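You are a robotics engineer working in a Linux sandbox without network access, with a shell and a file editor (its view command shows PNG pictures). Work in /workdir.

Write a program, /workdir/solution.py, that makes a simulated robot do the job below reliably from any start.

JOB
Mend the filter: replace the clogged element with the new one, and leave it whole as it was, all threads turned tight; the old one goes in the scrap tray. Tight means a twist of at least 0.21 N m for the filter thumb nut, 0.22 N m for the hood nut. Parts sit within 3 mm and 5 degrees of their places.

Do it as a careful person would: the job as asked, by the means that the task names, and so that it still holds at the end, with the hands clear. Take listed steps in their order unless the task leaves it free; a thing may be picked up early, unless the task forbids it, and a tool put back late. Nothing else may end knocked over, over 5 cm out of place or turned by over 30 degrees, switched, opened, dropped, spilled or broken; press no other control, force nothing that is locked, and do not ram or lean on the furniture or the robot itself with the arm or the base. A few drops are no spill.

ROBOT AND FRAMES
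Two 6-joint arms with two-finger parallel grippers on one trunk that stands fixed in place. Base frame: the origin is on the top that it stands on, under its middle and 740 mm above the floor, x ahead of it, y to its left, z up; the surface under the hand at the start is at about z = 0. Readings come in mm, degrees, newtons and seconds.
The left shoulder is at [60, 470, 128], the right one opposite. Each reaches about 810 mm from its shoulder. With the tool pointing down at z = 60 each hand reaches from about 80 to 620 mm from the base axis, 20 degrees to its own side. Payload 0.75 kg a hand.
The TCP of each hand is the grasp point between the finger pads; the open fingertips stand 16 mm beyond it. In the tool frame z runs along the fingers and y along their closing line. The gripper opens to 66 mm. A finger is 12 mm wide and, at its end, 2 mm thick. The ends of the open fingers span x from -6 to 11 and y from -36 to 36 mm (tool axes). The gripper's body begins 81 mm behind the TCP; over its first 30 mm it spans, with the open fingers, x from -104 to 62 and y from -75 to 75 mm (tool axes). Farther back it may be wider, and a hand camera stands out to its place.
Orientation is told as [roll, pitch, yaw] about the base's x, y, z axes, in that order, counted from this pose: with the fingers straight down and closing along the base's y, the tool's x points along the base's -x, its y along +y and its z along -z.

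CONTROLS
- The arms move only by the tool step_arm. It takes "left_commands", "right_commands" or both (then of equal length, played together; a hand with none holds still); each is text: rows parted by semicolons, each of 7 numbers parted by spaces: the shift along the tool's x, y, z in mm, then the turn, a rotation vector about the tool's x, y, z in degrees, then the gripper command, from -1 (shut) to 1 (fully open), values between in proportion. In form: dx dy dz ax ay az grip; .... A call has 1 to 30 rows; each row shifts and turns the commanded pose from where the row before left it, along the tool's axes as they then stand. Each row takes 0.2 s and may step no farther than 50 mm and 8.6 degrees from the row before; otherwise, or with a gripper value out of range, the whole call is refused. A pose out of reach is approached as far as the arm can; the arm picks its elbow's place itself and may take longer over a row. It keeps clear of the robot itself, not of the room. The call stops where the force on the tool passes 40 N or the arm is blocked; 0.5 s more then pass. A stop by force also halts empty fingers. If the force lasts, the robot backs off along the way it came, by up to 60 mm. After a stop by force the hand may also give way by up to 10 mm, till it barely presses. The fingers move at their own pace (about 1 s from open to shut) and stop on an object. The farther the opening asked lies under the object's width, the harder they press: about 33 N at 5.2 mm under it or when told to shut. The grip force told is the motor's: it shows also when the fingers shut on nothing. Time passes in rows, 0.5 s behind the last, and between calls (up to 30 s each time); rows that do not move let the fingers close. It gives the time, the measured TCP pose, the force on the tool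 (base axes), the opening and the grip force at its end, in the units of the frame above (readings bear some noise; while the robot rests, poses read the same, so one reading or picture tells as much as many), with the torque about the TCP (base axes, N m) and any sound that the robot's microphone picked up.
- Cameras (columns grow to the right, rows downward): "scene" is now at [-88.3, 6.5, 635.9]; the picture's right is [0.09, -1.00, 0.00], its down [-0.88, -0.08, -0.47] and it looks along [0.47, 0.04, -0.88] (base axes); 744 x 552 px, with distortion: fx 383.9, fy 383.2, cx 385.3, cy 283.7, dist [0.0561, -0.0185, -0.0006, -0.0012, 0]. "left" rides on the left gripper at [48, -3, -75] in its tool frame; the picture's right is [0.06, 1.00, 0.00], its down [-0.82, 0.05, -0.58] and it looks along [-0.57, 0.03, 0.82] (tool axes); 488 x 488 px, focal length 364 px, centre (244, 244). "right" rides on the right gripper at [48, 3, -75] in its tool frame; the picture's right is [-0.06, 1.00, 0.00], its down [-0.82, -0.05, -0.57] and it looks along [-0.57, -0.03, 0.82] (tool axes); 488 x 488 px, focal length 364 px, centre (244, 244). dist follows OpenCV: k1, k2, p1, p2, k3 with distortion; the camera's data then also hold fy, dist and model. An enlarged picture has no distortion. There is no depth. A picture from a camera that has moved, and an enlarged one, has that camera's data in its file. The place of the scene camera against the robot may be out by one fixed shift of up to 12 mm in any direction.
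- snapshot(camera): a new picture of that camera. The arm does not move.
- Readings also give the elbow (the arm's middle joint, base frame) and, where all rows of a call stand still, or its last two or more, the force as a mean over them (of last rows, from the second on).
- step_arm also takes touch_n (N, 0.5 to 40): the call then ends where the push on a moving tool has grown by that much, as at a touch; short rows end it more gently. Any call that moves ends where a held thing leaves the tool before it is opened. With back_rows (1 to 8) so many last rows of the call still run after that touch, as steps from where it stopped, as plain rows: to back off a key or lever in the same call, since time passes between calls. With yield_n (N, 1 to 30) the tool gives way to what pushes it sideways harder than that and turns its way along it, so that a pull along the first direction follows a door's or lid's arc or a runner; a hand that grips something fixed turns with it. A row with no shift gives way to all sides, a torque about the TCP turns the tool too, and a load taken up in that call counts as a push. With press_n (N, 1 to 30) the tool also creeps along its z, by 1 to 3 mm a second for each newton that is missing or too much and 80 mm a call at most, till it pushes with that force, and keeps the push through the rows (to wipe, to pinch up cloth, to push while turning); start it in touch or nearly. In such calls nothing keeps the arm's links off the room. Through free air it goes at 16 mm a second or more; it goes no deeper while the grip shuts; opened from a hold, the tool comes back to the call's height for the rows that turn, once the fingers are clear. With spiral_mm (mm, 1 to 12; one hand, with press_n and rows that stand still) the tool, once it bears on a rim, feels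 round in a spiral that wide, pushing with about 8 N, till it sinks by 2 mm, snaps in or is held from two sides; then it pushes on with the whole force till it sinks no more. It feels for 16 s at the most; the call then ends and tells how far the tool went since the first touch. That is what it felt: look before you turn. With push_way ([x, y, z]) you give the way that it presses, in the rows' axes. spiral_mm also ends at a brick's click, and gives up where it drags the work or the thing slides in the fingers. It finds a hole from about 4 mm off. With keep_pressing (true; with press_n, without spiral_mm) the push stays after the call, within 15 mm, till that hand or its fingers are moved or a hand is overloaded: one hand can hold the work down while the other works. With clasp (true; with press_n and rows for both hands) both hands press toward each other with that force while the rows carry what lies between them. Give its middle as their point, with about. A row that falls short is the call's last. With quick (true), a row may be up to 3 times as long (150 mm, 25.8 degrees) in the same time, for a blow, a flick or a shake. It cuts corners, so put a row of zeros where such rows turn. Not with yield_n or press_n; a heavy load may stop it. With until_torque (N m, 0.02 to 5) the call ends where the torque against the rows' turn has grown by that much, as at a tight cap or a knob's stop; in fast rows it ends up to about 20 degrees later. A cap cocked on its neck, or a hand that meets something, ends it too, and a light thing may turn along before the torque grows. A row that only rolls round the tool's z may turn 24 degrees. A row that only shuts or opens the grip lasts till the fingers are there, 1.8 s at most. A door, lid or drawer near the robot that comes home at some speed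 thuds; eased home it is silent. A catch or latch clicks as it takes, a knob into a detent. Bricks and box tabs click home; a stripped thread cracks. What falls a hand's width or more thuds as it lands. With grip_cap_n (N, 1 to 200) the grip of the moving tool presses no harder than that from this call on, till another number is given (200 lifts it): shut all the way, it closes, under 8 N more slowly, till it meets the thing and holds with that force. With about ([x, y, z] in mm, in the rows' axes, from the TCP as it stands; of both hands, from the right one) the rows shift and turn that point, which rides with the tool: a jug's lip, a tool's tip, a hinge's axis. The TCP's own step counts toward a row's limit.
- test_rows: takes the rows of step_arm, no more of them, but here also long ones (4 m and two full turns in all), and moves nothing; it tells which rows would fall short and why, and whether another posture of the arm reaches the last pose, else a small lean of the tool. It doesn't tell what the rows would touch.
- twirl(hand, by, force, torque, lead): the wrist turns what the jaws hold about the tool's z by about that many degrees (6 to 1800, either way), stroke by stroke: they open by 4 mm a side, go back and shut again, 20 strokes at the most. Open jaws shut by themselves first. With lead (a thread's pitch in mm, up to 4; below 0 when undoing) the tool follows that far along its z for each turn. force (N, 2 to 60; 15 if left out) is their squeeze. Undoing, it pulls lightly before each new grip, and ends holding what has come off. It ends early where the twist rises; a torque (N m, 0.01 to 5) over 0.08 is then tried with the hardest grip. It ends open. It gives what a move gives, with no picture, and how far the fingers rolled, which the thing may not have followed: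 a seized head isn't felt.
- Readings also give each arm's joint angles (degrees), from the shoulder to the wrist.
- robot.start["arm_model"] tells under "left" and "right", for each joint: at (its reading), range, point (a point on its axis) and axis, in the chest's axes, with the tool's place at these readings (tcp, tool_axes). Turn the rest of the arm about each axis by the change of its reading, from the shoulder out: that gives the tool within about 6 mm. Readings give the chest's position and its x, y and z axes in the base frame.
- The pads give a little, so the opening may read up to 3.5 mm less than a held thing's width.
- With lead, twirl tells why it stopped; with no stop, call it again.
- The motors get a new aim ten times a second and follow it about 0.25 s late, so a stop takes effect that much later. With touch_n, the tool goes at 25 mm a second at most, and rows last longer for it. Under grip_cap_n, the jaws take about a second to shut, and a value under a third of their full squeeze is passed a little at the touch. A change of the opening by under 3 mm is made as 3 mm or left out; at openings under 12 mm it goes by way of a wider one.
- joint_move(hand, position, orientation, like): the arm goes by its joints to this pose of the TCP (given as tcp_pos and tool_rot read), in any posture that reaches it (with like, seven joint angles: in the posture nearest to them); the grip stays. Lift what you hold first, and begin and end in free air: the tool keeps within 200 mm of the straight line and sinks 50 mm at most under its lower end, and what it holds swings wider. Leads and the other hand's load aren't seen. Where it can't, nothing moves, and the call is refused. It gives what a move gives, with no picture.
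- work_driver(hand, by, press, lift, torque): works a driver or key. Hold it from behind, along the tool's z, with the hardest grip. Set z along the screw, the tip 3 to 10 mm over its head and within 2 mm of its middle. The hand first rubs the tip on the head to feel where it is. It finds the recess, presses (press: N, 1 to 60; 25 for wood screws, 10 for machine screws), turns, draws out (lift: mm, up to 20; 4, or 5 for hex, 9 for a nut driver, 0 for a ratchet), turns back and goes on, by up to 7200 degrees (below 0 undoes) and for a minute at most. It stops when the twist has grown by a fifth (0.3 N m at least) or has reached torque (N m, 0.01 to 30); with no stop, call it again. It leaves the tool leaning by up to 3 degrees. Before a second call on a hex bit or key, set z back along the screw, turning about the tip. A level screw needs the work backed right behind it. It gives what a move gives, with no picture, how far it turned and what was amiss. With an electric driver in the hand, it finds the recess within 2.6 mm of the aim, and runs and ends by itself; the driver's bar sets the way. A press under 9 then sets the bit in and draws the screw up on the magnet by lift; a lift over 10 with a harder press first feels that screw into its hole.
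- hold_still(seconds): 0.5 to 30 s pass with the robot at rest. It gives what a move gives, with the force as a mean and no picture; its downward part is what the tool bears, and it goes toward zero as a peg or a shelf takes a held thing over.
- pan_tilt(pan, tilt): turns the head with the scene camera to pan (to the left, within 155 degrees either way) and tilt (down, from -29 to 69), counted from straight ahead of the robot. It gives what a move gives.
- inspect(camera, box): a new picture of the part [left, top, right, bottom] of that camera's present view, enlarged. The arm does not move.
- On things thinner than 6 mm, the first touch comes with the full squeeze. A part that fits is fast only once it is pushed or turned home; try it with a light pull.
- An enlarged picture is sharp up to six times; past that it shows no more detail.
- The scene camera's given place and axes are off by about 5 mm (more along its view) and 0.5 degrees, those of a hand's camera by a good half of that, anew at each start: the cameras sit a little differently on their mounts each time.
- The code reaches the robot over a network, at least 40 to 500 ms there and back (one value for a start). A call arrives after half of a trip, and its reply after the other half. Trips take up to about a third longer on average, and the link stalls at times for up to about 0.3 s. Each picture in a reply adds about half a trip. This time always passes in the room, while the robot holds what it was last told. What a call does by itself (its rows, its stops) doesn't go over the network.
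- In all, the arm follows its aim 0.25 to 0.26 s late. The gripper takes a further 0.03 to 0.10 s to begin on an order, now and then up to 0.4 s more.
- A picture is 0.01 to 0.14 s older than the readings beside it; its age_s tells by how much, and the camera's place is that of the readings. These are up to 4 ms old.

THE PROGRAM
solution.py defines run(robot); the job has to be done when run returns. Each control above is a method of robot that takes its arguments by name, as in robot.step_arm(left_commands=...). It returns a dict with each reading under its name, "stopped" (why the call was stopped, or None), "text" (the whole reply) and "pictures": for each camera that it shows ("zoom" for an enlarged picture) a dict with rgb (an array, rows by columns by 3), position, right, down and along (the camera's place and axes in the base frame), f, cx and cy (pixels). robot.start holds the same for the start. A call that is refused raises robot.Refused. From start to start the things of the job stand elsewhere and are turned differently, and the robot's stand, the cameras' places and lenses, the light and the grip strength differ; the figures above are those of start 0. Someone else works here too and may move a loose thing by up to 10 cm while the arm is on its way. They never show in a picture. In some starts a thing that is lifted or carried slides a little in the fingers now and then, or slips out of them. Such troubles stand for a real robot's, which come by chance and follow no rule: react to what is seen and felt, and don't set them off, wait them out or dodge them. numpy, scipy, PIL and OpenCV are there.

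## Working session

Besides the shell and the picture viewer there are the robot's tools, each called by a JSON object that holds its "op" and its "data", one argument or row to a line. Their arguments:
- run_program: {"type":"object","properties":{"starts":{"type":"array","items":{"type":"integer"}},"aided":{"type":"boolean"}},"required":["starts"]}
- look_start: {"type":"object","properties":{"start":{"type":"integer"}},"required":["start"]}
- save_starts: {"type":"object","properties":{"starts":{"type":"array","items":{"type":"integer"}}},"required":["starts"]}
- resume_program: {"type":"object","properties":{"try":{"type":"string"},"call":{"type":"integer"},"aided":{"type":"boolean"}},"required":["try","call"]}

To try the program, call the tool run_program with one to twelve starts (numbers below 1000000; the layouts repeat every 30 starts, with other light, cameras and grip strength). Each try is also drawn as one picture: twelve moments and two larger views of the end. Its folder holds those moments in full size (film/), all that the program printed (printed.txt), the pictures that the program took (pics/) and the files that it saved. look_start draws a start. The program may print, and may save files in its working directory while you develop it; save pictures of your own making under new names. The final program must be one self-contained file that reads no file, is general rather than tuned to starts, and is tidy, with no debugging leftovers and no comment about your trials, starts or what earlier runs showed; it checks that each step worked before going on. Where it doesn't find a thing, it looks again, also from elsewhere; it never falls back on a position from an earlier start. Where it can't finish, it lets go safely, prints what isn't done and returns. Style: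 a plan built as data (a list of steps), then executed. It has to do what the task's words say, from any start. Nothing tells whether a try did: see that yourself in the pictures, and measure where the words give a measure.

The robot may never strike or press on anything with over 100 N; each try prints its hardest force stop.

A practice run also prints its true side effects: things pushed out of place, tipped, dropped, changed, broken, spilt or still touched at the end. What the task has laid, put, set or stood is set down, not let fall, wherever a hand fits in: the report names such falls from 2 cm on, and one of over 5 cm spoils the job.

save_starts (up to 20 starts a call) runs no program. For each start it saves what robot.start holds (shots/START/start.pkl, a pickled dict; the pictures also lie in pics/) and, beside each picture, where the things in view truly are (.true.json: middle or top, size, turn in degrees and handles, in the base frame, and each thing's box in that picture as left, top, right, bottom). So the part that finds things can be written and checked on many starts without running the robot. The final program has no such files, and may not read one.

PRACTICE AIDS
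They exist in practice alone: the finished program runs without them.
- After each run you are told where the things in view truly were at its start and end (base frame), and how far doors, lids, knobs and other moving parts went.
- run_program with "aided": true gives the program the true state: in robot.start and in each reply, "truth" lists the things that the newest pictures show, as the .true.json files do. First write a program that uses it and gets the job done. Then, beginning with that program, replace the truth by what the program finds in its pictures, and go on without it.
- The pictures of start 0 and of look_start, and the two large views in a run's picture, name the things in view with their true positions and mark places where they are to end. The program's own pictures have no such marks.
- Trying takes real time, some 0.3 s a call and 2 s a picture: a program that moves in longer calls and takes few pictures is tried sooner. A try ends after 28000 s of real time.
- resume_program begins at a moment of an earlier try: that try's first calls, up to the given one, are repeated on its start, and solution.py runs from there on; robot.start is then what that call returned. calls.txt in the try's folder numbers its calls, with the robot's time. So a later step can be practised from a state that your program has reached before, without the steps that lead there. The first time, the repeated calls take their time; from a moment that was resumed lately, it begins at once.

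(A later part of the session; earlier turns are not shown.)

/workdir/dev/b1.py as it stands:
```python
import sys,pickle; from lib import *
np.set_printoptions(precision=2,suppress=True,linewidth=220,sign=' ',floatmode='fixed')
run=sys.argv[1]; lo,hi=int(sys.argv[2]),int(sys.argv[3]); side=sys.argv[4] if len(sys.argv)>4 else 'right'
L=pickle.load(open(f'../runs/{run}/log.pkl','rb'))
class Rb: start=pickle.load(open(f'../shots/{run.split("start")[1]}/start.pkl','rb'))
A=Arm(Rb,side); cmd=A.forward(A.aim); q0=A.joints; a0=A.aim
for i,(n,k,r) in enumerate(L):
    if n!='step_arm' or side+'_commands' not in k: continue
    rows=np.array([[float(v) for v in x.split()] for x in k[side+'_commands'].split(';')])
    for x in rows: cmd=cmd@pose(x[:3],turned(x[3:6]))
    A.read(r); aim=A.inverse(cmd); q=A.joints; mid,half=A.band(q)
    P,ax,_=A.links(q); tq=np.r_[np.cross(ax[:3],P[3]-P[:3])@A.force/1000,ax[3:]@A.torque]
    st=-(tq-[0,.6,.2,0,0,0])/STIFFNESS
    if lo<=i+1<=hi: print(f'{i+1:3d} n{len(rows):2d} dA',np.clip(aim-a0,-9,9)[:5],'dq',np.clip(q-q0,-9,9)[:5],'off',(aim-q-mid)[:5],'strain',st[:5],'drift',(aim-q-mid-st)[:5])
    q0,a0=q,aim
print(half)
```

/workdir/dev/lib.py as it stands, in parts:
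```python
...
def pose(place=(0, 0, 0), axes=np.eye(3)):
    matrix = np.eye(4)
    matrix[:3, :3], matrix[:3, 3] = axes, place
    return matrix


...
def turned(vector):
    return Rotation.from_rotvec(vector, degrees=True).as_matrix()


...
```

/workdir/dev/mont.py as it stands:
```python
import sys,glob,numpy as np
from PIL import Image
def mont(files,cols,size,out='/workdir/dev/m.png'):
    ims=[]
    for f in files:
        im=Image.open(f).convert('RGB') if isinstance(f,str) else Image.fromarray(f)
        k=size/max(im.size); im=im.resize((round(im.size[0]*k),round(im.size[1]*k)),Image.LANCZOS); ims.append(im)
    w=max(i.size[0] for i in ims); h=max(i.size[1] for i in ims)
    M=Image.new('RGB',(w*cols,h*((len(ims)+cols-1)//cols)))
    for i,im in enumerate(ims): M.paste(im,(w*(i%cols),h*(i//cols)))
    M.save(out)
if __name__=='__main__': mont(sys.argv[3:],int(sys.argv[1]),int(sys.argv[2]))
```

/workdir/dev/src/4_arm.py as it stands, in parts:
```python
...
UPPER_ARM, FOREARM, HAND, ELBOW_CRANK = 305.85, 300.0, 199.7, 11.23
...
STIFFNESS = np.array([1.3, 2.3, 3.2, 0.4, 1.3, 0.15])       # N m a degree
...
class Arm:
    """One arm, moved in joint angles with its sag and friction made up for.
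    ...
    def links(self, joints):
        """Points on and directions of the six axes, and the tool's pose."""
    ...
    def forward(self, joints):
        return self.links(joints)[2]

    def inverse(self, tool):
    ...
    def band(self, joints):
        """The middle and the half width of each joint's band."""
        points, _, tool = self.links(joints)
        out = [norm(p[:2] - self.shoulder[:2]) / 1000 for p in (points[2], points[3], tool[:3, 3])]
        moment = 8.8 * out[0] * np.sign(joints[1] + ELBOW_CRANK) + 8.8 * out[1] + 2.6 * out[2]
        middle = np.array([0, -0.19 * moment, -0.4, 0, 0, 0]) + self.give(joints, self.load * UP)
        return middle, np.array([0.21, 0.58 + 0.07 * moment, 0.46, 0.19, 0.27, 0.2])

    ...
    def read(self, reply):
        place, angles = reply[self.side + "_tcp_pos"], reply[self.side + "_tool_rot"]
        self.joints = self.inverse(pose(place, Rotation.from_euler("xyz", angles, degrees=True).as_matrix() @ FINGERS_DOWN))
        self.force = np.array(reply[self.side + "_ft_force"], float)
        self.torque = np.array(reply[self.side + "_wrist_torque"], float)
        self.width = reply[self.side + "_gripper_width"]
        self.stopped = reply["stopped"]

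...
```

```bash
cd /workdir/runs/017_start0; head -62 printed.txt | cut -c1-190; ls pics/*.png | wc -l;  ls pics/*.png | tail -52 | tr '\n' ' '; python3 ../../dev/mont.py 6 325 $(ls pics/*.png | tail -54 | head -30)
```

```text
========== filter thumb nut
CHECKPOINT thumb call 151
[6] at: p [269.83  -0.41 131.5 ] z [  0.02  -0.03 -57.3 ] q6 159.6 w 66.0 F [-10.1 -20.3  -6.2] T [ 0.32 -0.22 -0.01] err [ 0.12 -0.29  0.  ] [0.03 0.02 0.39] 
[7] shut: p [269.83   0.08 132.56] z [ -0.27   0.1  -57.3 ] q6 159.7 w 26.9 F [ -6.9 -12.4  -0.1] T [ 0.33 -0.19  0.02] err [ 0.12 -0.78 -1.06] [-0.1  -0.27  0.6 ] 
[8] turned: p [270.03  -0.33 133.56] z [ -0.29   0.16 -57.3 ] q6 -159.8 w 26.9 F [ 5.2 13.9  4.8] T [-0.58 -0.07 -0.03] err [-0.08 -0.37 -2.06] [-0.05 -0.34 41.23] 
   filter thumb nut [270.0, 0.0, 120.0] yaw -130.0 tilt 0
[10] pulled True: p [269.93  -0.44 133.85] z [ -0.36   0.23 -57.3 ] q6 -159.8 w 26.9 F [ -6.6 -11.9 -26.3] T [ 0.49 -0.32 -0.04] err [ 0.02 -0.26 -2.35] [-0.09 -0.43 41.23] 
[13] at: p [269.84  -1.04 133.17] z [ -0.15   0.37 -57.3 ] q6 159.1 w 47.8 F [-3.  -5.9 -0.3] T [ 0.1  -0.13 -0.05] err [ 0.11  0.34 -0.67] [-0.37 -0.15  0.08] 
[14] shut: p [269.54  -1.12 133.11] z [  0.13   0.15 -57.3 ] q6 159.2 w 26.7 F [ -5.  -15.    0.1] T [ 0.41 -0.08  0.05] err [ 0.41  0.42 -0.61] [-0.15  0.13 -0.02] 
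[15] turned: p [269.43  -1.02 134.12] z [  0.2    0.37 -57.3 ] q6 -160.0 w 26.7 F [-1.3 -3.7 -1. ] T [ 0.48 -0.07 -0.06] err [ 0.52  0.32 -1.62] [-0.42  0.06 40.8 ] 
   filter thumb nut [270.0, 0.0, 121.0] yaw -173.0 tilt 0
[17] pulled True: p [269.34  -1.22 134.81] z [  0.13   0.29 -57.3 ] q6 -160.1 w 26.5 F [ -4.9 -10.4 -20.6] T [ 0.49 -0.23  0.08] err [ 0.61  0.52 -2.31] [-0.33  0.02 40.7 ] 
[26] at: p [268.76  -2.41 132.45] z [ -0.23  -0.93 -57.29] q6 159.1 w 47.6 F [ -8.8 -15.5  -4.7] T [ 0.32 -0.28 -0.04] err [1.19 1.71 2.05] [ 0.93 -0.23 -0.16] 
[27] shut: p [269.36  -2.61 132.45] z [ -0.23  -0.93 -57.29] q6 159.0 w 26.5 F [-2.4 -4.9  0.8] T [ 0.11 -0.15 -0.03] err [0.59 1.91 2.05] [ 0.93 -0.23 -0.16] 
[28] turned: p [268.55  -1.71 133.57] z [ -0.07  -0.63 -57.3 ] q6 -160.1 w 26.2 F [ 1.6  5.4 -1.9] T [ 0.42 -0.21 -0.04] err [1.4  1.01 0.93] [ 0.63  0.16 40.52] 
   filter thumb nut [270.0, 0.0, 122.0] yaw 148.0 tilt 0
[30] pulled True: p [268.45  -1.71 133.77] z [ -0.07  -0.63 -57.3 ] q6 -160.1 w 26.5 F [ -5.1 -11.8 -25.6] T [ 0.44 -0.25  0.02] err [1.5  1.01 0.73] [ 0.63  0.16 40.53] 
[34] at: p [270.14  -1.12 135.01] z [  0.13   0.16 -57.3 ] q6 159.5 w 48.3 F [-3.6 -6.3 -5.8] T [ 0.19 -0.16 -0.03] err [-0.19  0.42  0.49] [-0.17  0.13  0.4 ] 
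[35] shut: p [269.73  -0.62 135.2 ] z [  0.04   0.27 -57.3 ] q6 159.5 w 26.9 F [ 4.6 12.6  3.3] T [-0.36  0.09 -0.01] err [ 0.22 -0.08  0.3 ] [-0.27  0.04  0.4 ] 
[36] turned: p [269.63  -0.63 136.41] z [  0.13   0.59 -57.3 ] q6 -159.9 w 26.9 F [-3.5 -7.  -3.3] T [ 0.5  -0.06 -0.05] err [ 0.32 -0.07 -0.91] [-0.61 -0.09 41.01] 
   filter thumb nut [270.0, 0.0, 123.0] yaw 107.0 tilt 0
[38] pulled True: p [269.53  -0.63 136.7 ] z [  0.06   0.52 -57.3 ] q6 -159.8 w 26.9 F [ -5.2 -12.4 -22.5] T [ 0.43 -0.34  0.04] err [ 0.42 -0.07 -1.2 ] [-0.52 -0.13 41.11] 
[45] at: p [270.04  -0.91 135.89] z [  0.01  -0.35 -57.3 ] q6 158.9 w 47.8 F [ -9.9 -21.1  -6.2] T [ 0.25 -0.04  0.02] err [-0.09  0.21  0.61] [ 0.35  0.01 -0.27] 
[46] shut: p [269.53  -0.41 136.48] z [ -0.08  -0.15 -57.3 ] q6 158.8 w 26.5 F [ -7.4 -14.5  -0.7] T [ 0.28 -0.19  0.02] err [ 0.42 -0.29  0.02] [ 0.15 -0.08 -0.37] 
[47] turned: p [269.93  -0.31 137.61] z [  0.14  -0.01 -57.3 ] q6 -160.5 w 26.2 F [-0.9 -2.5 -2.7] T [ 0.31 -0.25 -0.08] err [ 0.02 -0.39 -1.11] [-0.04  0.13 40.24] 
   filter thumb nut [270.0, 0.0, 124.0] yaw 65.0 tilt 0
[50] pulled True: p [269.34  -0.81 139.78] z [ -0.07  -0.23 -57.3 ] q6 -160.7 w 26.2 F [ -8.6 -16.6 -28.8] T [ 0.53 -0.19  0.06] err [ 0.61  0.12 -3.28] [ 0.25  0.01 40.06] 
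[59] at: p [269.37  -3.12 133.56] z [ -0.12  -0.62 -57.3 ] q6 159.5 w 48.3 F [-3.9 -6.5 -5.9] T [ 0.36 -0.23  0.  ] err [0.58 2.42 3.94] [ 0.62 -0.12  0.32] 
[60] shut: p [269.36  -2.92 135.07] z [ -0.11  -0.52 -57.3 ] q6 159.5 w 26.7 F [ 1.6  2.5 -0.5] T [-0.16 -0.04 -0.02] err [0.59 2.23 2.43] [ 0.52 -0.11  0.33] 
[61] turned: p [268.85  -1.72 136.08] z [ -0.08  -0.2  -57.3 ] q6 -160.0 w 26.5 F [ 1.6  7.4 -0.4] T [ 0.35 -0.32 -0.06] err [1.1  1.02 1.42] [ 0.22 -0.   40.73] 
   filter thumb nut [270.0, 0.0, 125.0] yaw 25.0 tilt 0
[63] pulled True: p [268.05  -2.13 136.66] z [ -0.15  -0.27 -57.3 ] q6 -159.9 w 26.5 F [ -6.4 -12.6 -23.9] T [ 0.43 -0.23 -0.01] err [1.9  1.43 0.84] [ 0.31 -0.05 40.83] 
[72] at: p [269.65  -1.62 138.78] z [ -0.08  -0.15 -57.3 ] q6 158.9 w 48.3 F [ -8.  -18.1  -4.4] T [ 0.15 -0.15  0.04] err [ 0.3   0.93 -0.28] [ 0.15 -0.08 -0.26] 
[73] shut: p [269.54  -1.42 138.68] z [ -0.08  -0.15 -57.3 ] q6 158.9 w 26.9 F [ -4.9 -13.6  -0.3] T [ 0.3  -0.12  0.06] err [ 0.41  0.72 -0.18] [ 0.15 -0.08 -0.26] 
[74] turned: p [268.94  -1.03 139.79] z [ -0.01   0.15 -57.3 ] q6 -160.1 w 26.9 F [ 2.   4.7 -1. ] T [ 0.24 -0.01 -0.06] err [ 1.01  0.33 -1.29] [-0.14 -0.06 40.64] 
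   filter thumb nut [270.0, 0.0, 126.0] yaw -14.0 tilt 0
[79] pulled False: p [268.93  -1.23 151.29] z [ -0.01   0.15 -57.3 ] q6 -160.0 w 26.9 F [ 0.6  1.2 -2.1] T [ 0.1  -0.13 -0.01] err [  1.02   0.53 -12.79] [-0.14 -0.06 40.82] 
[80] lifted: p [268.85  -0.99 189.02] z [  0.11   0.17 -57.3 ] q6 -159.7 w 26.9 F [-10.2 -21.7 -10.3] T [ 0.31 -0.23 -0.01] err [0.66 0.45 1.48] [-0.02  0.12  0.26] 
filter thumb nut [269.0, -1.0, 171.0] yaw -15.0 tilt 0
[87] over spot: p [ 190.05 -229.45   28.17] z [ -0.36  -0.37 -57.3 ] q6 -1.4 w 26.9 F [1.5 0.3 6.4] T [-0.37  0.15  0.09] err [ 0.28  0.07 -7.67] [ 0.37 -0.36 -0.16] 
True
[90] pressed: p [ 190.45 -228.74   18.64] z [ -0.08   0.27 -57.3 ] q6 -1.6 w 26.9 F [-0.7 -2.8 27. ] T [-0.45  0.26  0.03] err [-0.12 -0.65  1.86] [-0.27 -0.08 -0.23] 
[91] opened: p [ 190.45 -228.25   18.73] z [ -0.16   0.31 -57.3 ] q6 -1.8 w 66.0 F [-2.9 -2.  -2. ] T [ 0.1  -0.13  0.01] err [-0.12 -1.13  1.77] [-0.31 -0.16 -0.33] 
filter thumb nut [190.0, -229.0, 7.0] yaw -178.0 tilt 0
========== clamp disc
CHECKPOINT disc call 250
[106] at: p [270.7    2.02 121.19] z [ -0.11  -0.06 -57.3 ] q6 -0.7 w 66.0 F [ -8.3 -16.3  -1.4] T [-0.41  0.12 -0.03] err [ 0.11 -0.19 -0.19] [ 0.06 -0.11  0.16] 
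[107] shut: p [270.88   4.02 120.91] z [ -0.09   0.47 -57.3 ] q6 -0.7 w 38.6 F [-5.5 -8.3  0. ] T [-0.13  0.02 -0.02] err [-0.06 -2.19  0.09] [-0.47 -0.09  0.15] 
[110] lifted: p [269.93   0.   187.75] z [ -0.5    0.32 -57.3 ] q6 -0.6 w 38.6 F [-11.4 -24.3 -10.4] T [ 0.32 -0.24 -0.02] err [0.93 1.7  1.26] [ 0.09 -0.35  0.26] 
clamp disc [268.0, -5.0, 171.0] yaw -91.0 tilt 1
[120] over spot: p [ 271.28 -289.17   26.6 ] z [ -0.49  -0.49 -57.3 ] q6 -1.2 w 38.6 F [2.2 3.1 2.1] T [ 0.29 -0.25 -0.04] err [ 0.23  0.47 -7.6 ] [ 0.49 -0.49 -0.32] 
True
[123] pressed: p [ 272.52 -287.96   17.89] z [  0.3    0.26 -57.3 ] q6 -1.6 w 38.6 F [ 0.2  0.7 24.5] T [-0.36  0.45  0.17] err [-1.01 -0.73  1.11] [-0.26  0.3  -0.69] 
[124] opened: p [ 272.31 -287.71   17.97] z [  0.18   0.54 -57.3 ] q6 -2.2 w 65.5 F [ 4.1  4.2 -2.7] T [-0.14  0.14  0.02] err [-0.79 -0.99  1.03] [-0.53  0.18 -0.79] 
clamp disc [269.0, -290.0, 5.0] yaw -115.0 tilt 0
========== charcoal cartridge
CHECKPOINT cartridge call 283
[147] at: p [271.66   4.45 108.04] z [  0.13   0.5  -57.3 ] q6 -0.4 w 65.5 F [ -5.1 -14.5  -2. ] T [0.12 0.06 0.  ] err [-0.84 -2.63 -3.54] [-0.5   0.13  0.47] 
[148] shut: p [272.15   4.67 107.97] z [  0.35   0.51 -57.3 ] q6 -0.3 w 44.6 F [-3.6 -9.9  0.6] T [-0.01 -0.04  0.02] err [-1.34 -2.84 -3.47] [-0.51  0.35  0.46] 
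[152] lifted: p [272.22   0.33 192.2 ] z [  0.61   0.4  -57.3 ] q6 0.0 w 44.6 F [-4.5 -9.  -3.4] T [-0.3   0.28 -0.05] err [-1.47  1.34  0.32] [0.11 0.32 0.47] 
charcoal cartridge [270.0, -5.0, 170.0] yaw -92.0 tilt 3
[158] over spot: p [ 372.05 -249.32   30.12] z [ -0.43  -0.06 -57.3 ] q6 -1.0 w 44.6 F [2.7 1.6 6.3] T [-0.26  0.31  0.07] err [-0.42  0.48 -7.62] [ 0.06 -0.43  0.14] 
63
pics/285_right.png pics/288_right.png pics/290_left.png pics/291_zoom.png pics/292_zoom.png pics/296_right.png pics/302_right.png pics/303_left.png pics/306_right.png pics/307_zoom.png pics/308_left.png pics/320_right.png pics/323_right.png pics/325_left.png pics/326_zoom.png pics/327_zoom.png pics/334_right.png pics/345_right.png pics/346_left.png pics/350_right.png pics/351_zoom.png pics/352_left.png pics/359_right.png pics/362_right.png pics/364_left.png pics/365_zoom.png pics/366_zoom.png pics/373_right.png pics/385_right.png pics/386_left.png pics/390_right.png pics/391_zoom.png pics/392_left.png pics/406_right.png pics/409_right.png pics/411_left.png pics/412_zoom.png pics/413_zoom.png pics/419_right.png pics/431_right.png pics/432_left.png pics/437_right.png pics/438_zoom.png pics/439_left.png pics/448_right.png pics/451_right.png pics/453_left.png pics/454_zoom.png pics/455_zoom.png pics/458_right.png pics/461_right.png pics/465_right.png 
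```

View /workdir/dev/m.png

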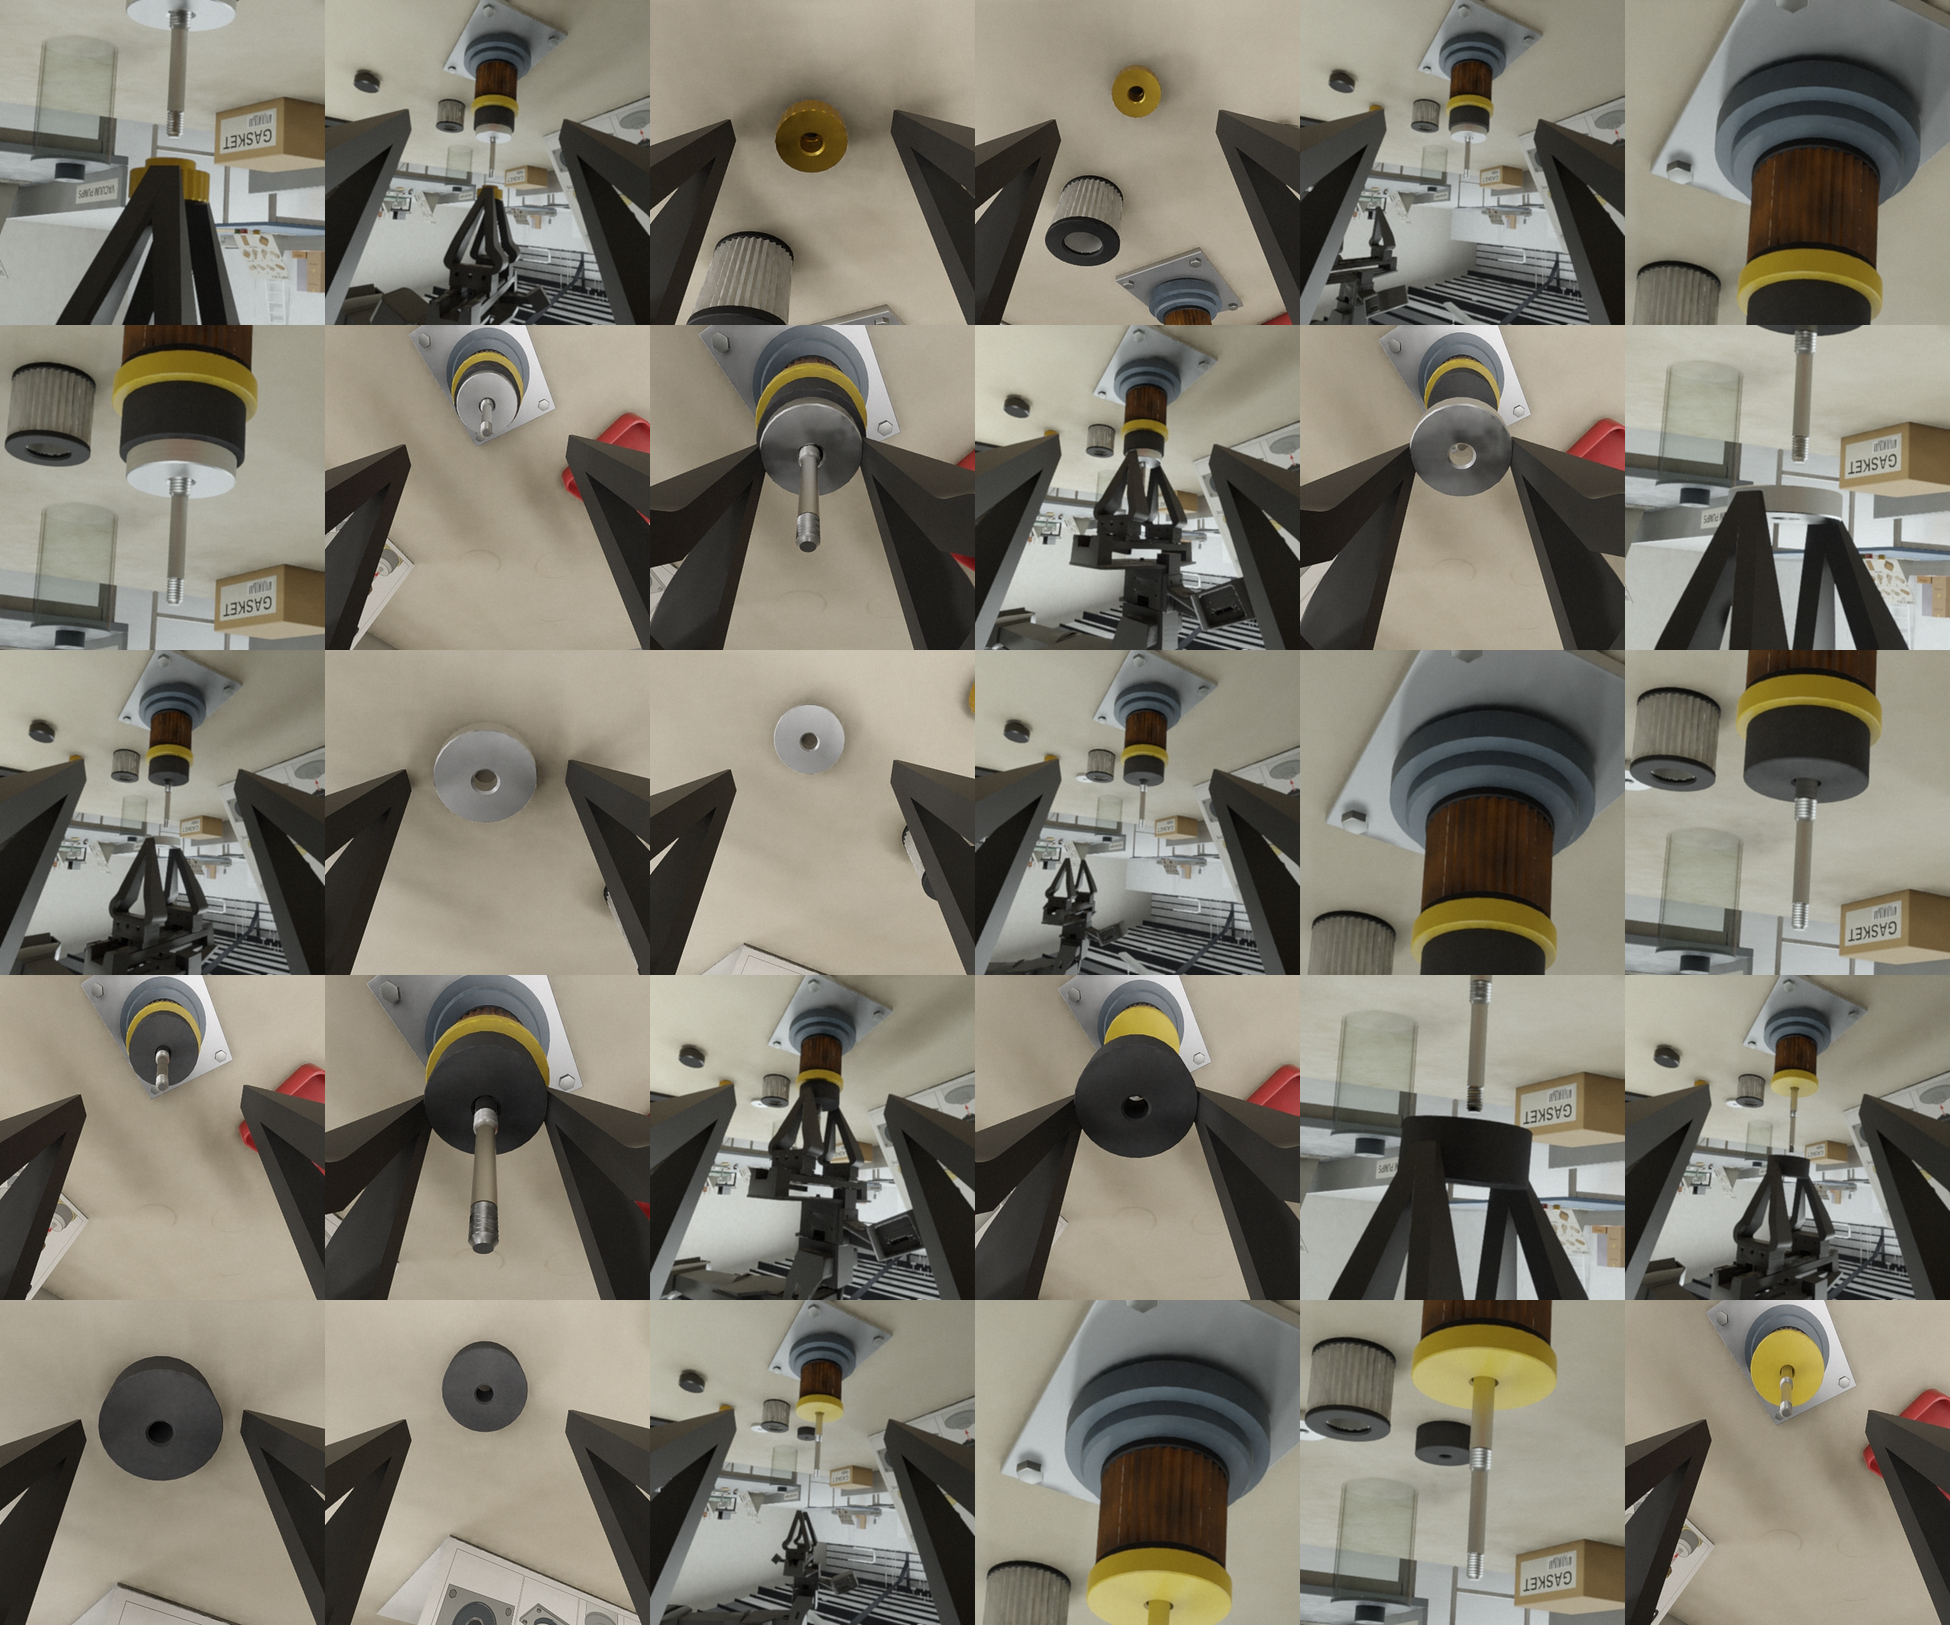

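```bash
cd /workdir/runs/017_start0; python3 ../../dev/mont.py 4 488 pics/{419_right,431_right,432_left,437_right,438_zoom,448_right,454_zoom,455_zoom,458_right,461_right,465_right,385_right}.png; cd ../../dev; sed -i 's/^A=Arm(Rb,side); cmd=A.forward(A.aim); q0=A.joints; a0=A.aim/A=Arm(Rb,side)\nif len(sys.argv)>5: A.__dict__.update(pickle.load(open(sys.argv[5],"rb"))[1][0][1])\ncmd=A.forward(A.aim); q0=A.joints; a0=A.aim/' b1.py; python3 b1.py 017_start0 136 147 right ../runs/015_start0/ck_thumb.pkl; python3 b1.py 017_start0 174 186 right ../runs/015_start0/ck_thumb.pkl;  python3 b1.py 017_start0 50 60 right ../runs/015_start0/ck_thumb.pkl
```

```text
136 n 1 dA [-0.00 -0.00  0.00 -0.00  1.82] dq [-0.04  0.05 -0.08 -0.01  0.52] off [ 0.25  2.81 -3.39 -0.05  2.14] strain [ 0.10  0.67  0.32  0.01  0.26] drift [ 0.14  2.14 -3.72 -0.06  1.88]
137 n 1 dA [ 0.10 -1.81  2.39  0.10 -1.14] dq [ 0.01  0.10  1.91 -0.03 -0.42] off [ 0.33  0.90 -2.91  0.08  1.42] strain [-0.08 -1.12  0.35  0.03 -0.29] drift [ 0.41  2.02 -3.25  0.04  1.71]
139 n19 dA [ 0.00  0.68  9.00 -0.03 -9.00] dq [-0.01 -0.77  9.00 -0.01 -9.00] off [ 0.34  2.34 -1.34  0.06  0.42] strain [-0.06  1.17  0.63 -0.17 -0.30] drift [ 0.40  1.17 -1.97  0.23  0.73]
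140 n 1 dA [ 0.00 -0.00 -0.46  0.00 -0.69] dq [-0.04  0.00  0.29  0.21 -1.09] off [ 0.38  2.34 -2.09 -0.15  0.82] strain [-0.32  1.10  0.40  0.09 -0.26] drift [ 0.70  1.24 -2.50 -0.24  1.09]
141 n 1 dA [ 0.11 -0.00 -0.72 -0.06  0.80] dq [ 0.01  0.05 -0.07 -0.00  0.12] off [ 0.49  2.29 -2.74 -0.20  1.50] strain [ 0.13  0.92 -0.49  0.08  0.31] drift [ 0.36  1.37 -2.26 -0.28  1.19]
142 n 1 dA [ 0.03  0.00 -0.74 -0.19  0.39] dq [-0.04  0.02 -0.61 -0.21  0.49] off [ 0.56  2.27 -2.88 -0.19  1.40] strain [ 0.48  1.01 -0.54 -0.14  0.17] drift [ 0.07  1.26 -2.34 -0.05  1.23]
143 n 1 dA [ 0.07 -0.00 -0.18  0.00 -0.68] dq [ 0.10  0.14 -0.85 -0.10  0.20] off [ 0.52  2.13 -2.21 -0.09  0.52] strain [ 0.54  1.15 -0.35 -0.23 -0.30] drift [-0.01  0.98 -1.87  0.13  0.82]
144 n 1 dA [-0.30  0.00  2.01  0.18  0.00] dq [ 0.01  0.09  1.10 -0.00 -0.30] off [ 0.21  2.04 -1.31  0.09  0.81] strain [-0.20  0.80  0.55  0.27  0.05] drift [ 0.41  1.23 -1.85 -0.17  0.77]
145 n 1 dA [-0.05  0.00 -0.89  0.11  0.86] dq [-0.02 -0.05  0.14 -0.00  0.61] off [ 0.18  2.08 -2.34  0.21  1.06] strain [-0.46  0.72 -0.45  0.13  0.29] drift [ 0.64  1.37 -1.89  0.08  0.77]
146 n 1 dA [-0.03  0.00 -0.89  0.11 -0.67] dq [-0.07  0.05 -0.65  0.40 -0.19] off [ 0.21  2.04 -2.58 -0.09  0.59] strain [-0.39  0.87 -0.41  0.09 -0.26] drift [ 0.60  1.17 -2.18 -0.18  0.84]
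147 n 1 dA [ 0.30 -0.00 -0.32 -0.43 -0.00] dq [ 0.03  0.04 -1.07 -0.20  0.13] off [ 0.48  2.00 -1.83 -0.32  0.46] strain [ 0.61  1.00 -0.28 -0.26  0.06] drift [-0.13  1.00 -1.55 -0.06  0.40]
[ 0.21  0.97  0.46  0.19  0.27  0.20]
174 n 1 dA [-0.00  0.00 -0.75  0.00  0.00] dq [-0.06 -0.08 -1.03  0.02 -0.10] off [ 0.31  2.44 -3.05 -0.14  1.26] strain [-0.25  0.69 -0.50  0.24  0.29] drift [ 0.57  1.74 -2.54 -0.38  0.97]
175 n 1 dA [ 0.10 -1.44  2.05  0.17 -0.35] dq [ 0.01  0.03  2.01 -0.01 -0.65] off [ 0.40  0.98 -3.01  0.05  1.56] strain [ 0.53 -0.77  0.44  0.11 -0.25] drift [-0.13  1.74 -3.45 -0.06  1.81]
177 n21 dA [-0.03  1.09  9.00 -0.13 -9.00] dq [-0.06 -0.41  9.00  0.19 -9.00] off [ 0.44  2.47 -1.64 -0.27  0.73] strain [-0.00  1.33  0.72  0.06 -0.33] drift [ 0.44  1.14 -2.37 -0.33  1.06]
178 n 1 dA [ 0.08  0.34 -0.82 -0.04  0.49] dq [ 0.01  0.31 -0.05  0.00  0.04] off [ 0.52  2.50 -2.41 -0.31  1.18] strain [ 0.02  1.06 -0.38  0.12  0.22] drift [ 0.50  1.44 -2.03 -0.43  0.95]
179 n 1 dA [ 0.02 -0.00 -1.00 -0.31 -0.00] dq [ 0.03  0.43 -1.37 -0.41  0.64] off [ 0.51  2.08 -2.04 -0.21  0.53] strain [-0.03  1.09 -0.46 -0.24  0.10] drift [ 0.54  0.99 -1.59  0.03  0.43]
180 n 1 dA [-0.00 -2.42  1.73  0.24 -0.88] dq [ 0.07 -0.06  0.82  0.11 -0.67] off [ 0.44 -0.29 -1.13 -0.07  0.32] strain [-0.07 -1.05  0.60  0.19 -0.32] drift [ 0.52  0.76 -1.73 -0.27  0.64]
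181 n 1 dA [-0.24 -0.35 -0.73  0.00  0.29] dq [-0.01 -0.32  0.10 -0.10 -0.18] off [ 0.22 -0.32 -1.96  0.03  0.80] strain [ 0.21 -1.54 -0.17 -0.24  0.06] drift [ 0.01  1.22 -1.79  0.27  0.74]
182 n 1 dA [-0.06  0.00 -0.64  0.10  0.28] dq [-0.01 -0.24 -0.16  0.20  0.10] off [ 0.17 -0.08 -2.44 -0.07  0.98] strain [-0.14 -1.56 -0.74  0.12  0.26] drift [ 0.31  1.47 -1.69 -0.19  0.71]
183 n 1 dA [-0.05  0.00 -0.07 -0.23 -0.90] dq [-0.12 -0.08 -0.17  0.00 -0.35] off [ 0.24 -0.00 -2.33 -0.31  0.42] strain [-0.44 -1.35 -0.58 -0.01 -0.31] drift [ 0.68  1.35 -1.75 -0.30  0.73]
184 n 1 dA [ 0.24 -0.00  1.95 -0.10 -0.07] dq [-0.02 -0.01  1.45 -0.10 -0.53] off [ 0.50  0.01 -1.84 -0.31  0.88] strain [ 0.03 -1.27  0.57  0.03 -0.26] drift [ 0.47  1.28 -2.41 -0.33  1.15]
185 n 1 dA [ 0.09  0.00 -0.72 -0.00  0.53] dq [ 0.04 -0.16 -0.06  0.00  0.31] off [ 0.56  0.16 -2.50 -0.31  1.11] strain [ 0.08 -1.26 -0.74 -0.08  0.29] drift [ 0.47  1.42 -1.75 -0.23  0.82]
186 n 3 dA [ 0.00  0.00  0.00  0.00  0.00] dq [ 0.03  0.02 -0.50 -0.00  0.38] off [ 0.52  0.14 -1.99 -0.31  0.72] strain [ 0.14 -0.15  0.06 -0.17  0.10] drift [ 0.38  0.30 -2.05 -0.14  0.62]
[ 0.21  0.97  0.46  0.19  0.27  0.20]
 50 n 2 dA [ 0.00 -0.00 -0.38 -0.00  0.38] dq [ 0.01  0.06 -0.23  0.03  0.27] off [ 0.33 -0.66 -2.42 -0.21  1.58] strain [-0.31 -4.50 -2.67 -0.13  0.43] drift [ 0.63  3.84  0.25 -0.08  1.15]
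 51 n20 dA [ 0.00  1.30  1.42  0.09 -0.96] dq [-0.03 -0.13  0.60  0.02 -0.21] off [ 0.36  0.77 -1.60 -0.14  0.83] strain [-0.10 -0.05  0.17 -0.22 -0.11] drift [ 0.46  0.82 -1.77  0.09  0.94]
 52 n 1 dA [-0.18  0.00  1.03  0.00 -0.96] dq [-0.01  0.06  0.60 -0.11 -0.63] off [ 0.19  0.71 -1.17 -0.03  0.50] strain [-0.20 -0.20  0.61 -0.17 -0.29] drift [ 0.39  0.92 -1.78  0.14  0.79]
 53 n 1 dA [-0.03 -0.00 -0.84  0.03  0.49] dq [-0.08  0.03 -0.05  0.06  0.15] off [ 0.23  0.68 -1.96 -0.06  0.85] strain [ 0.00 -0.53 -0.47  0.22  0.13] drift [ 0.23  1.21 -1.49 -0.28  0.72]
 54 n 1 dA [ 0.29 -0.00 -0.64  0.06  0.06] dq [ 0.00 -0.01 -0.80 -0.07  0.14] off [ 0.52  0.69 -1.81  0.08  0.76] strain [ 0.19 -0.26 -0.63 -0.06  0.20] drift [ 0.34  0.95 -1.18  0.14  0.56]
 55 n 1 dA [ 0.04 -0.00  1.35  0.13 -0.42] dq [ 0.02  0.01  0.70  0.21 -0.42] off [ 0.55  0.68 -1.16 -0.01  0.77] strain [-0.07 -0.14  0.63  0.21 -0.30] drift [ 0.61  0.82 -1.79 -0.22  1.07]
 56 n 1 dA [ 0.02  0.00 -0.75 -0.11  0.54] dq [ 0.00 -0.12  0.21  0.08  0.26] off [ 0.57  0.80 -2.13 -0.19  1.05] strain [-0.02 -0.53 -0.70  0.24  0.33] drift [ 0.58  1.33 -1.43 -0.44  0.72]
 57 n 1 dA [ 0.02  0.00 -0.56 -0.16 -0.42] dq [ 0.04 -0.01 -0.96 -0.19  0.04] off [ 0.55  0.81 -1.72 -0.17  0.59] strain [ 0.35 -0.03 -0.28 -0.13 -0.10] drift [ 0.20  0.84 -1.44 -0.04  0.68]
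 58 n 1 dA [-0.31  0.00  1.51 -0.00 -0.19] dq [-0.02 -0.08  1.18 -0.06 -0.37] off [ 0.27  0.89 -1.39 -0.11  0.77] strain [-0.47  0.06  0.68  0.03 -0.26] drift [ 0.73  0.83 -2.07 -0.15  1.02]
 59 n 1 dA [-0.00  0.00 -0.60  0.08  0.32] dq [ 0.01  0.10 -0.04 -0.07  0.12] off [ 0.26  0.79 -1.95  0.04  0.97] strain [-0.31 -0.39 -0.52  0.14  0.33] drift [ 0.56  1.18 -1.43 -0.10  0.64]
 60 n 3 dA [ 0.00  0.00  0.00  0.00  0.00] dq [-0.00 -0.05 -0.20  0.03  0.16] off [ 0.26  0.84 -1.75  0.00  0.81] strain [ 0.15 -0.11  0.03  0.26 -0.10] drift [ 0.11  0.95 -1.78 -0.26  0.91]
[ 0.21  0.97  0.46  0.19  0.27  0.20]
```

View /workdir/dev/m.png

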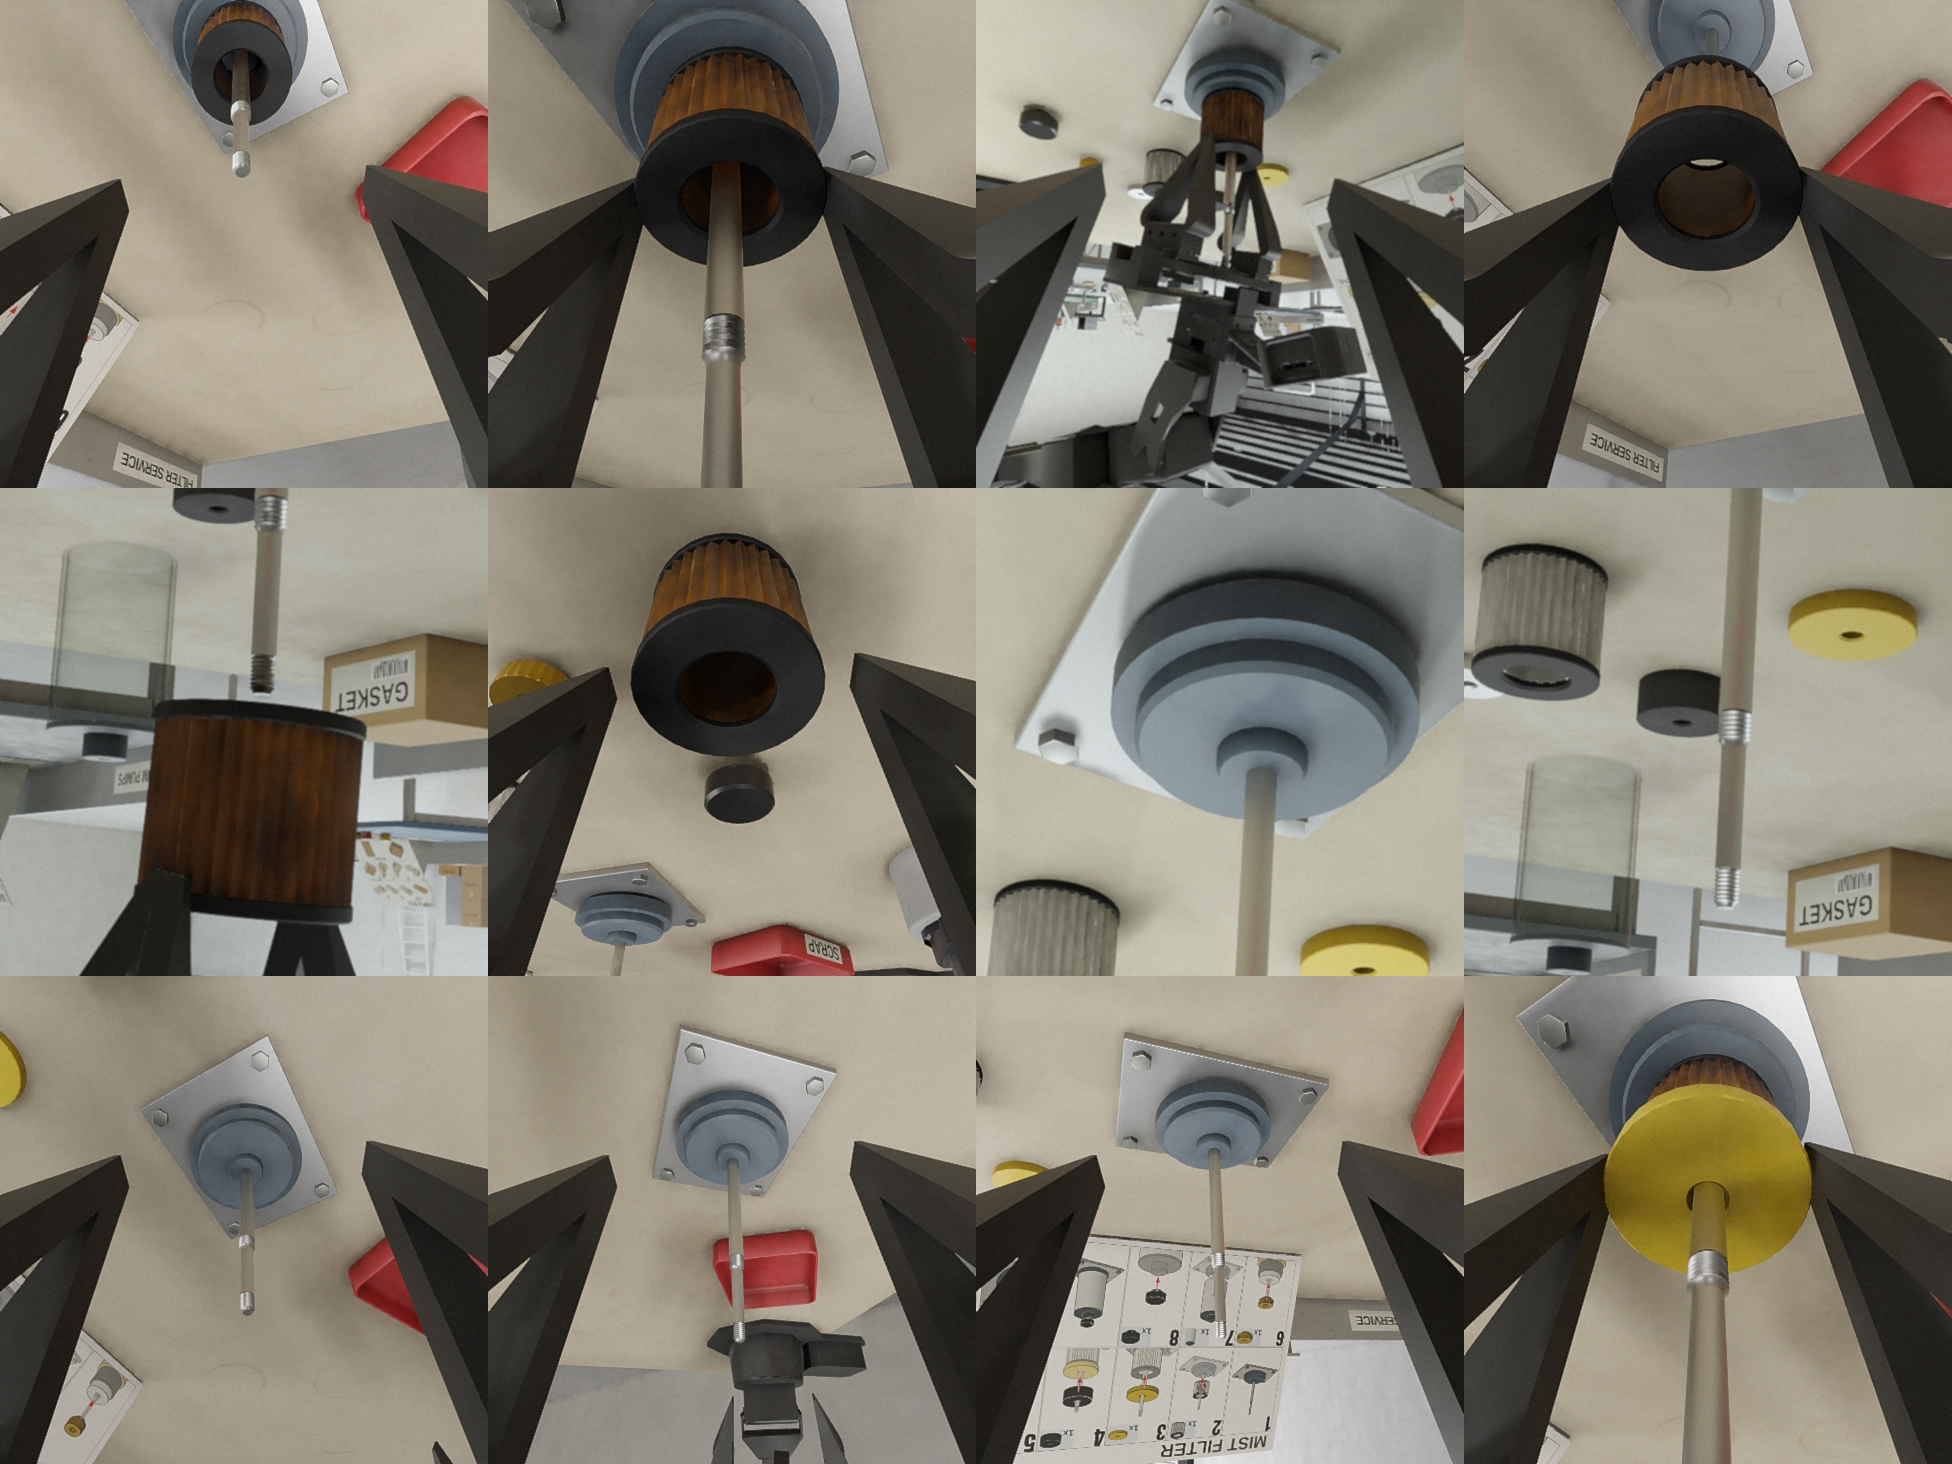

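```bash
cd /workdir/dev; cat > b3.py <<'E'
import sys,pickle,glob; from lib import *
np.set_printoptions(precision=2,suppress=True,linewidth=220)
rows_out=[]
for run,ck in (('011_start0',None),('013_start0',None),('015_start0',None),('017_start0','015_start0/ck_thumb.pkl')):
  L=pickle.load(open(f'../runs/{run}/log.pkl','rb'))
  class Rb: start=pickle.load(open(f'../shots/{run.split("start")[1]}/start.pkl','rb'))
  for side in ('right','left'):
    A=Arm(Rb,side); q0=A.joints; hist=[]
    if ck: A.__dict__.update(pickle.load(open('../runs/'+ck,'rb'))[1][0 if side=='right' else 1][1]); q0=A.joints
    cmd=A.forward(A.aim)
    for i,(n,k,r) in enumerate(L):
        if n!='step_arm' or side+'_commands' not in k: continue
        rows=np.array([[float(v) for v in x.split()] for x in k[side+'_commands'].split(';')]); aims=[A.inverse(cmd)]
        for x in rows: cmd=cmd@pose(x[:3],turned(x[3:6])); aims.append(A.inverse(cmd))
        A.read(r); q=A.joints; P,ax,T=A.links(q); tq=np.r_[np.cross(ax[:3],P[3]-P[:3])@A.force/1000,ax[3:]@A.torque]
        out=[norm(p[:2]-A.shoulder[:2])/1000 for p in (P[2],P[3],T[:3,3])]
        mom=8.8*out[0]*np.sign(q[1]+ELBOW_CRANK)+8.8*out[1]+2.6*out[2]
        d=aims[-1]-aims[max(len(aims)-5,0)]; mid,half=A.band(q)
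        if A.width>60 and abs(A.force[2])<20: rows_out.append(np.r_[tq,np.sign(d)*(np.abs(d)>.15)*((q-q0)*np.sign(d)>0.6),mom,out[1]-out[0],side=='right'])
        st=-(tq-[0,.6,.2,0,0,0])/STIFFNESS; real=A.links(q+mid+st)[0][3]; bel=A.links(aims[-1])[0][3]; u=(bel-A.shoulder)/norm(bel-A.shoulder)
        hist.append((i+1,round(float((real-bel)@u),1),round(aims[-1][2]))); q0=q
    if side=='right': print(run,[h for h in hist[::6]])
D=np.array(rows_out)
for j in range(5):
    m=D[:,6+j]!=0; s=D[m,6+j]; x=D[m,12]-8
    X=np.c_[1+0*s,x,s,s*x]; c=np.linalg.lstsq(X,-D[m,j]/STIFFNESS[j],rcond=None)[0]; print(j,m.sum(),c,(X@c+D[m,j]/STIFFNESS[j]).std().round(2),x.min().round(1),x.max().round(1))
E
python3 b3.py
```

```text
011_start0 [(4, -0.1, 108), (27, -0.8, 62), (35, -0.3, 41), (42, -0.7, 42), (48, -0.8, 51), (54, 0.1, 42), (60, 0.9, 42), (66, 0.8, 51), (72, 0.5, 42), (78, -0.6, 42), (84, 1.3, 51), (90, 0.9, 52), (97, -0.0, 52), (103, 0.0, 52), (112, -0.2, 50), (118, 0.6, 50), (126, 0.7, 49), (132, 0.4, 51), (140, 0.5, 51), (148, 0.9, 50), (154, 0.5, 49), (160, -0.9, 49), (168, 0.4, 48), (174, 1.6, 50), (180, 0.2, 50), (188, -1.1, 50), (196, -0.7, 50), (202, 1.6, 49), (210, -0.3, 49), (216, 0.3, 49), (222, -0.4, 49)]
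013_start0 [(4, -0.4, 108), (27, -0.4, 61), (36, -1.2, 39), (42, -2.0, 50), (48, -0.9, 50), (55, -1.3, 51), (61, -1.3, 50), (68, -1.6, 50), (75, -2.4, 49), (81, -2.5, 49), (88, -0.5, 48), (94, -1.8, 50), (101, -0.7, 48), (108, -2.1, 49), (115, -0.8, 45), (124, -0.0, 120), (131, -1.6, 118), (142, -2.1, 82), (148, -4.4, 82), (156, -3.2, 46), (165, 0.0, 125), (172, -0.9, 119), (182, -1.6, 57), (188, -2.1, 57)]
015_start0 [(4, -0.1, 108), (27, 2.1, 61), (36, -0.1, 39), (42, -1.5, 51), (48, 1.6, 52), (56, -0.0, 52), (64, 1.5, 51), (72, -0.0, 49), (80, -0.3, 49), (88, -1.4, 48), (95, -0.5, 47), (102, -0.9, 50), (113, -0.9, 122), (121, -0.6, 100), (133, -2.2, 48), (142, -4.5, 128), (153, -2.1, 39), (160, -2.2, 55), (168, -1.2, 58)]
017_start0 [(1, -1.7, 39), (7, -3.2, 56), (14, -3.8, 57), (21, -2.7, 58), (27, -3.6, 56), (34, -2.7, 57), (41, -4.1, 55), (47, -1.7, 56), (54, -2.4, 55), (60, -3.7, 56), (67, -2.7, 57), (73, -2.4, 56), (80, -2.5, 45), (89, -6.4, 134), (100, -3.7, 40), (107, -3.9, 57), (118, -2.1, 130), (124, -3.7, 132), (135, -4.2, 39), (142, -5.1, 59), (148, -4.0, 59), (159, -4.0, 109), (170, -3.9, 40), (177, -5.6, 63), (183, -4.0, 61), (191, -4.9, 44), (200, -5.2, 84), (206, -4.6, 85), (217, -5.6, 60), (224, -6.2, 77), (230, -10.1, 78), (241, -4.9, 144), (248, -2.6, 138), (259, -5.3, 90)]
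0 44 [0.03 0.01 0.25 0.02] 0.18 -5.8 -0.2
1 61 [-0.39 -0.04  1.34  0.1 ] 0.37 -6.5 -0.2
2 116 [ 0.06  0.04  0.48 -0.03] 0.23 -6.5 -0.1
3 5 [-0.18 -0.07  0.22 -0.01] 0.06 -5.7 -2.2
4 87 [-0.05 -0.02  0.22 -0.  ] 0.15 -6.5 -0.1
```

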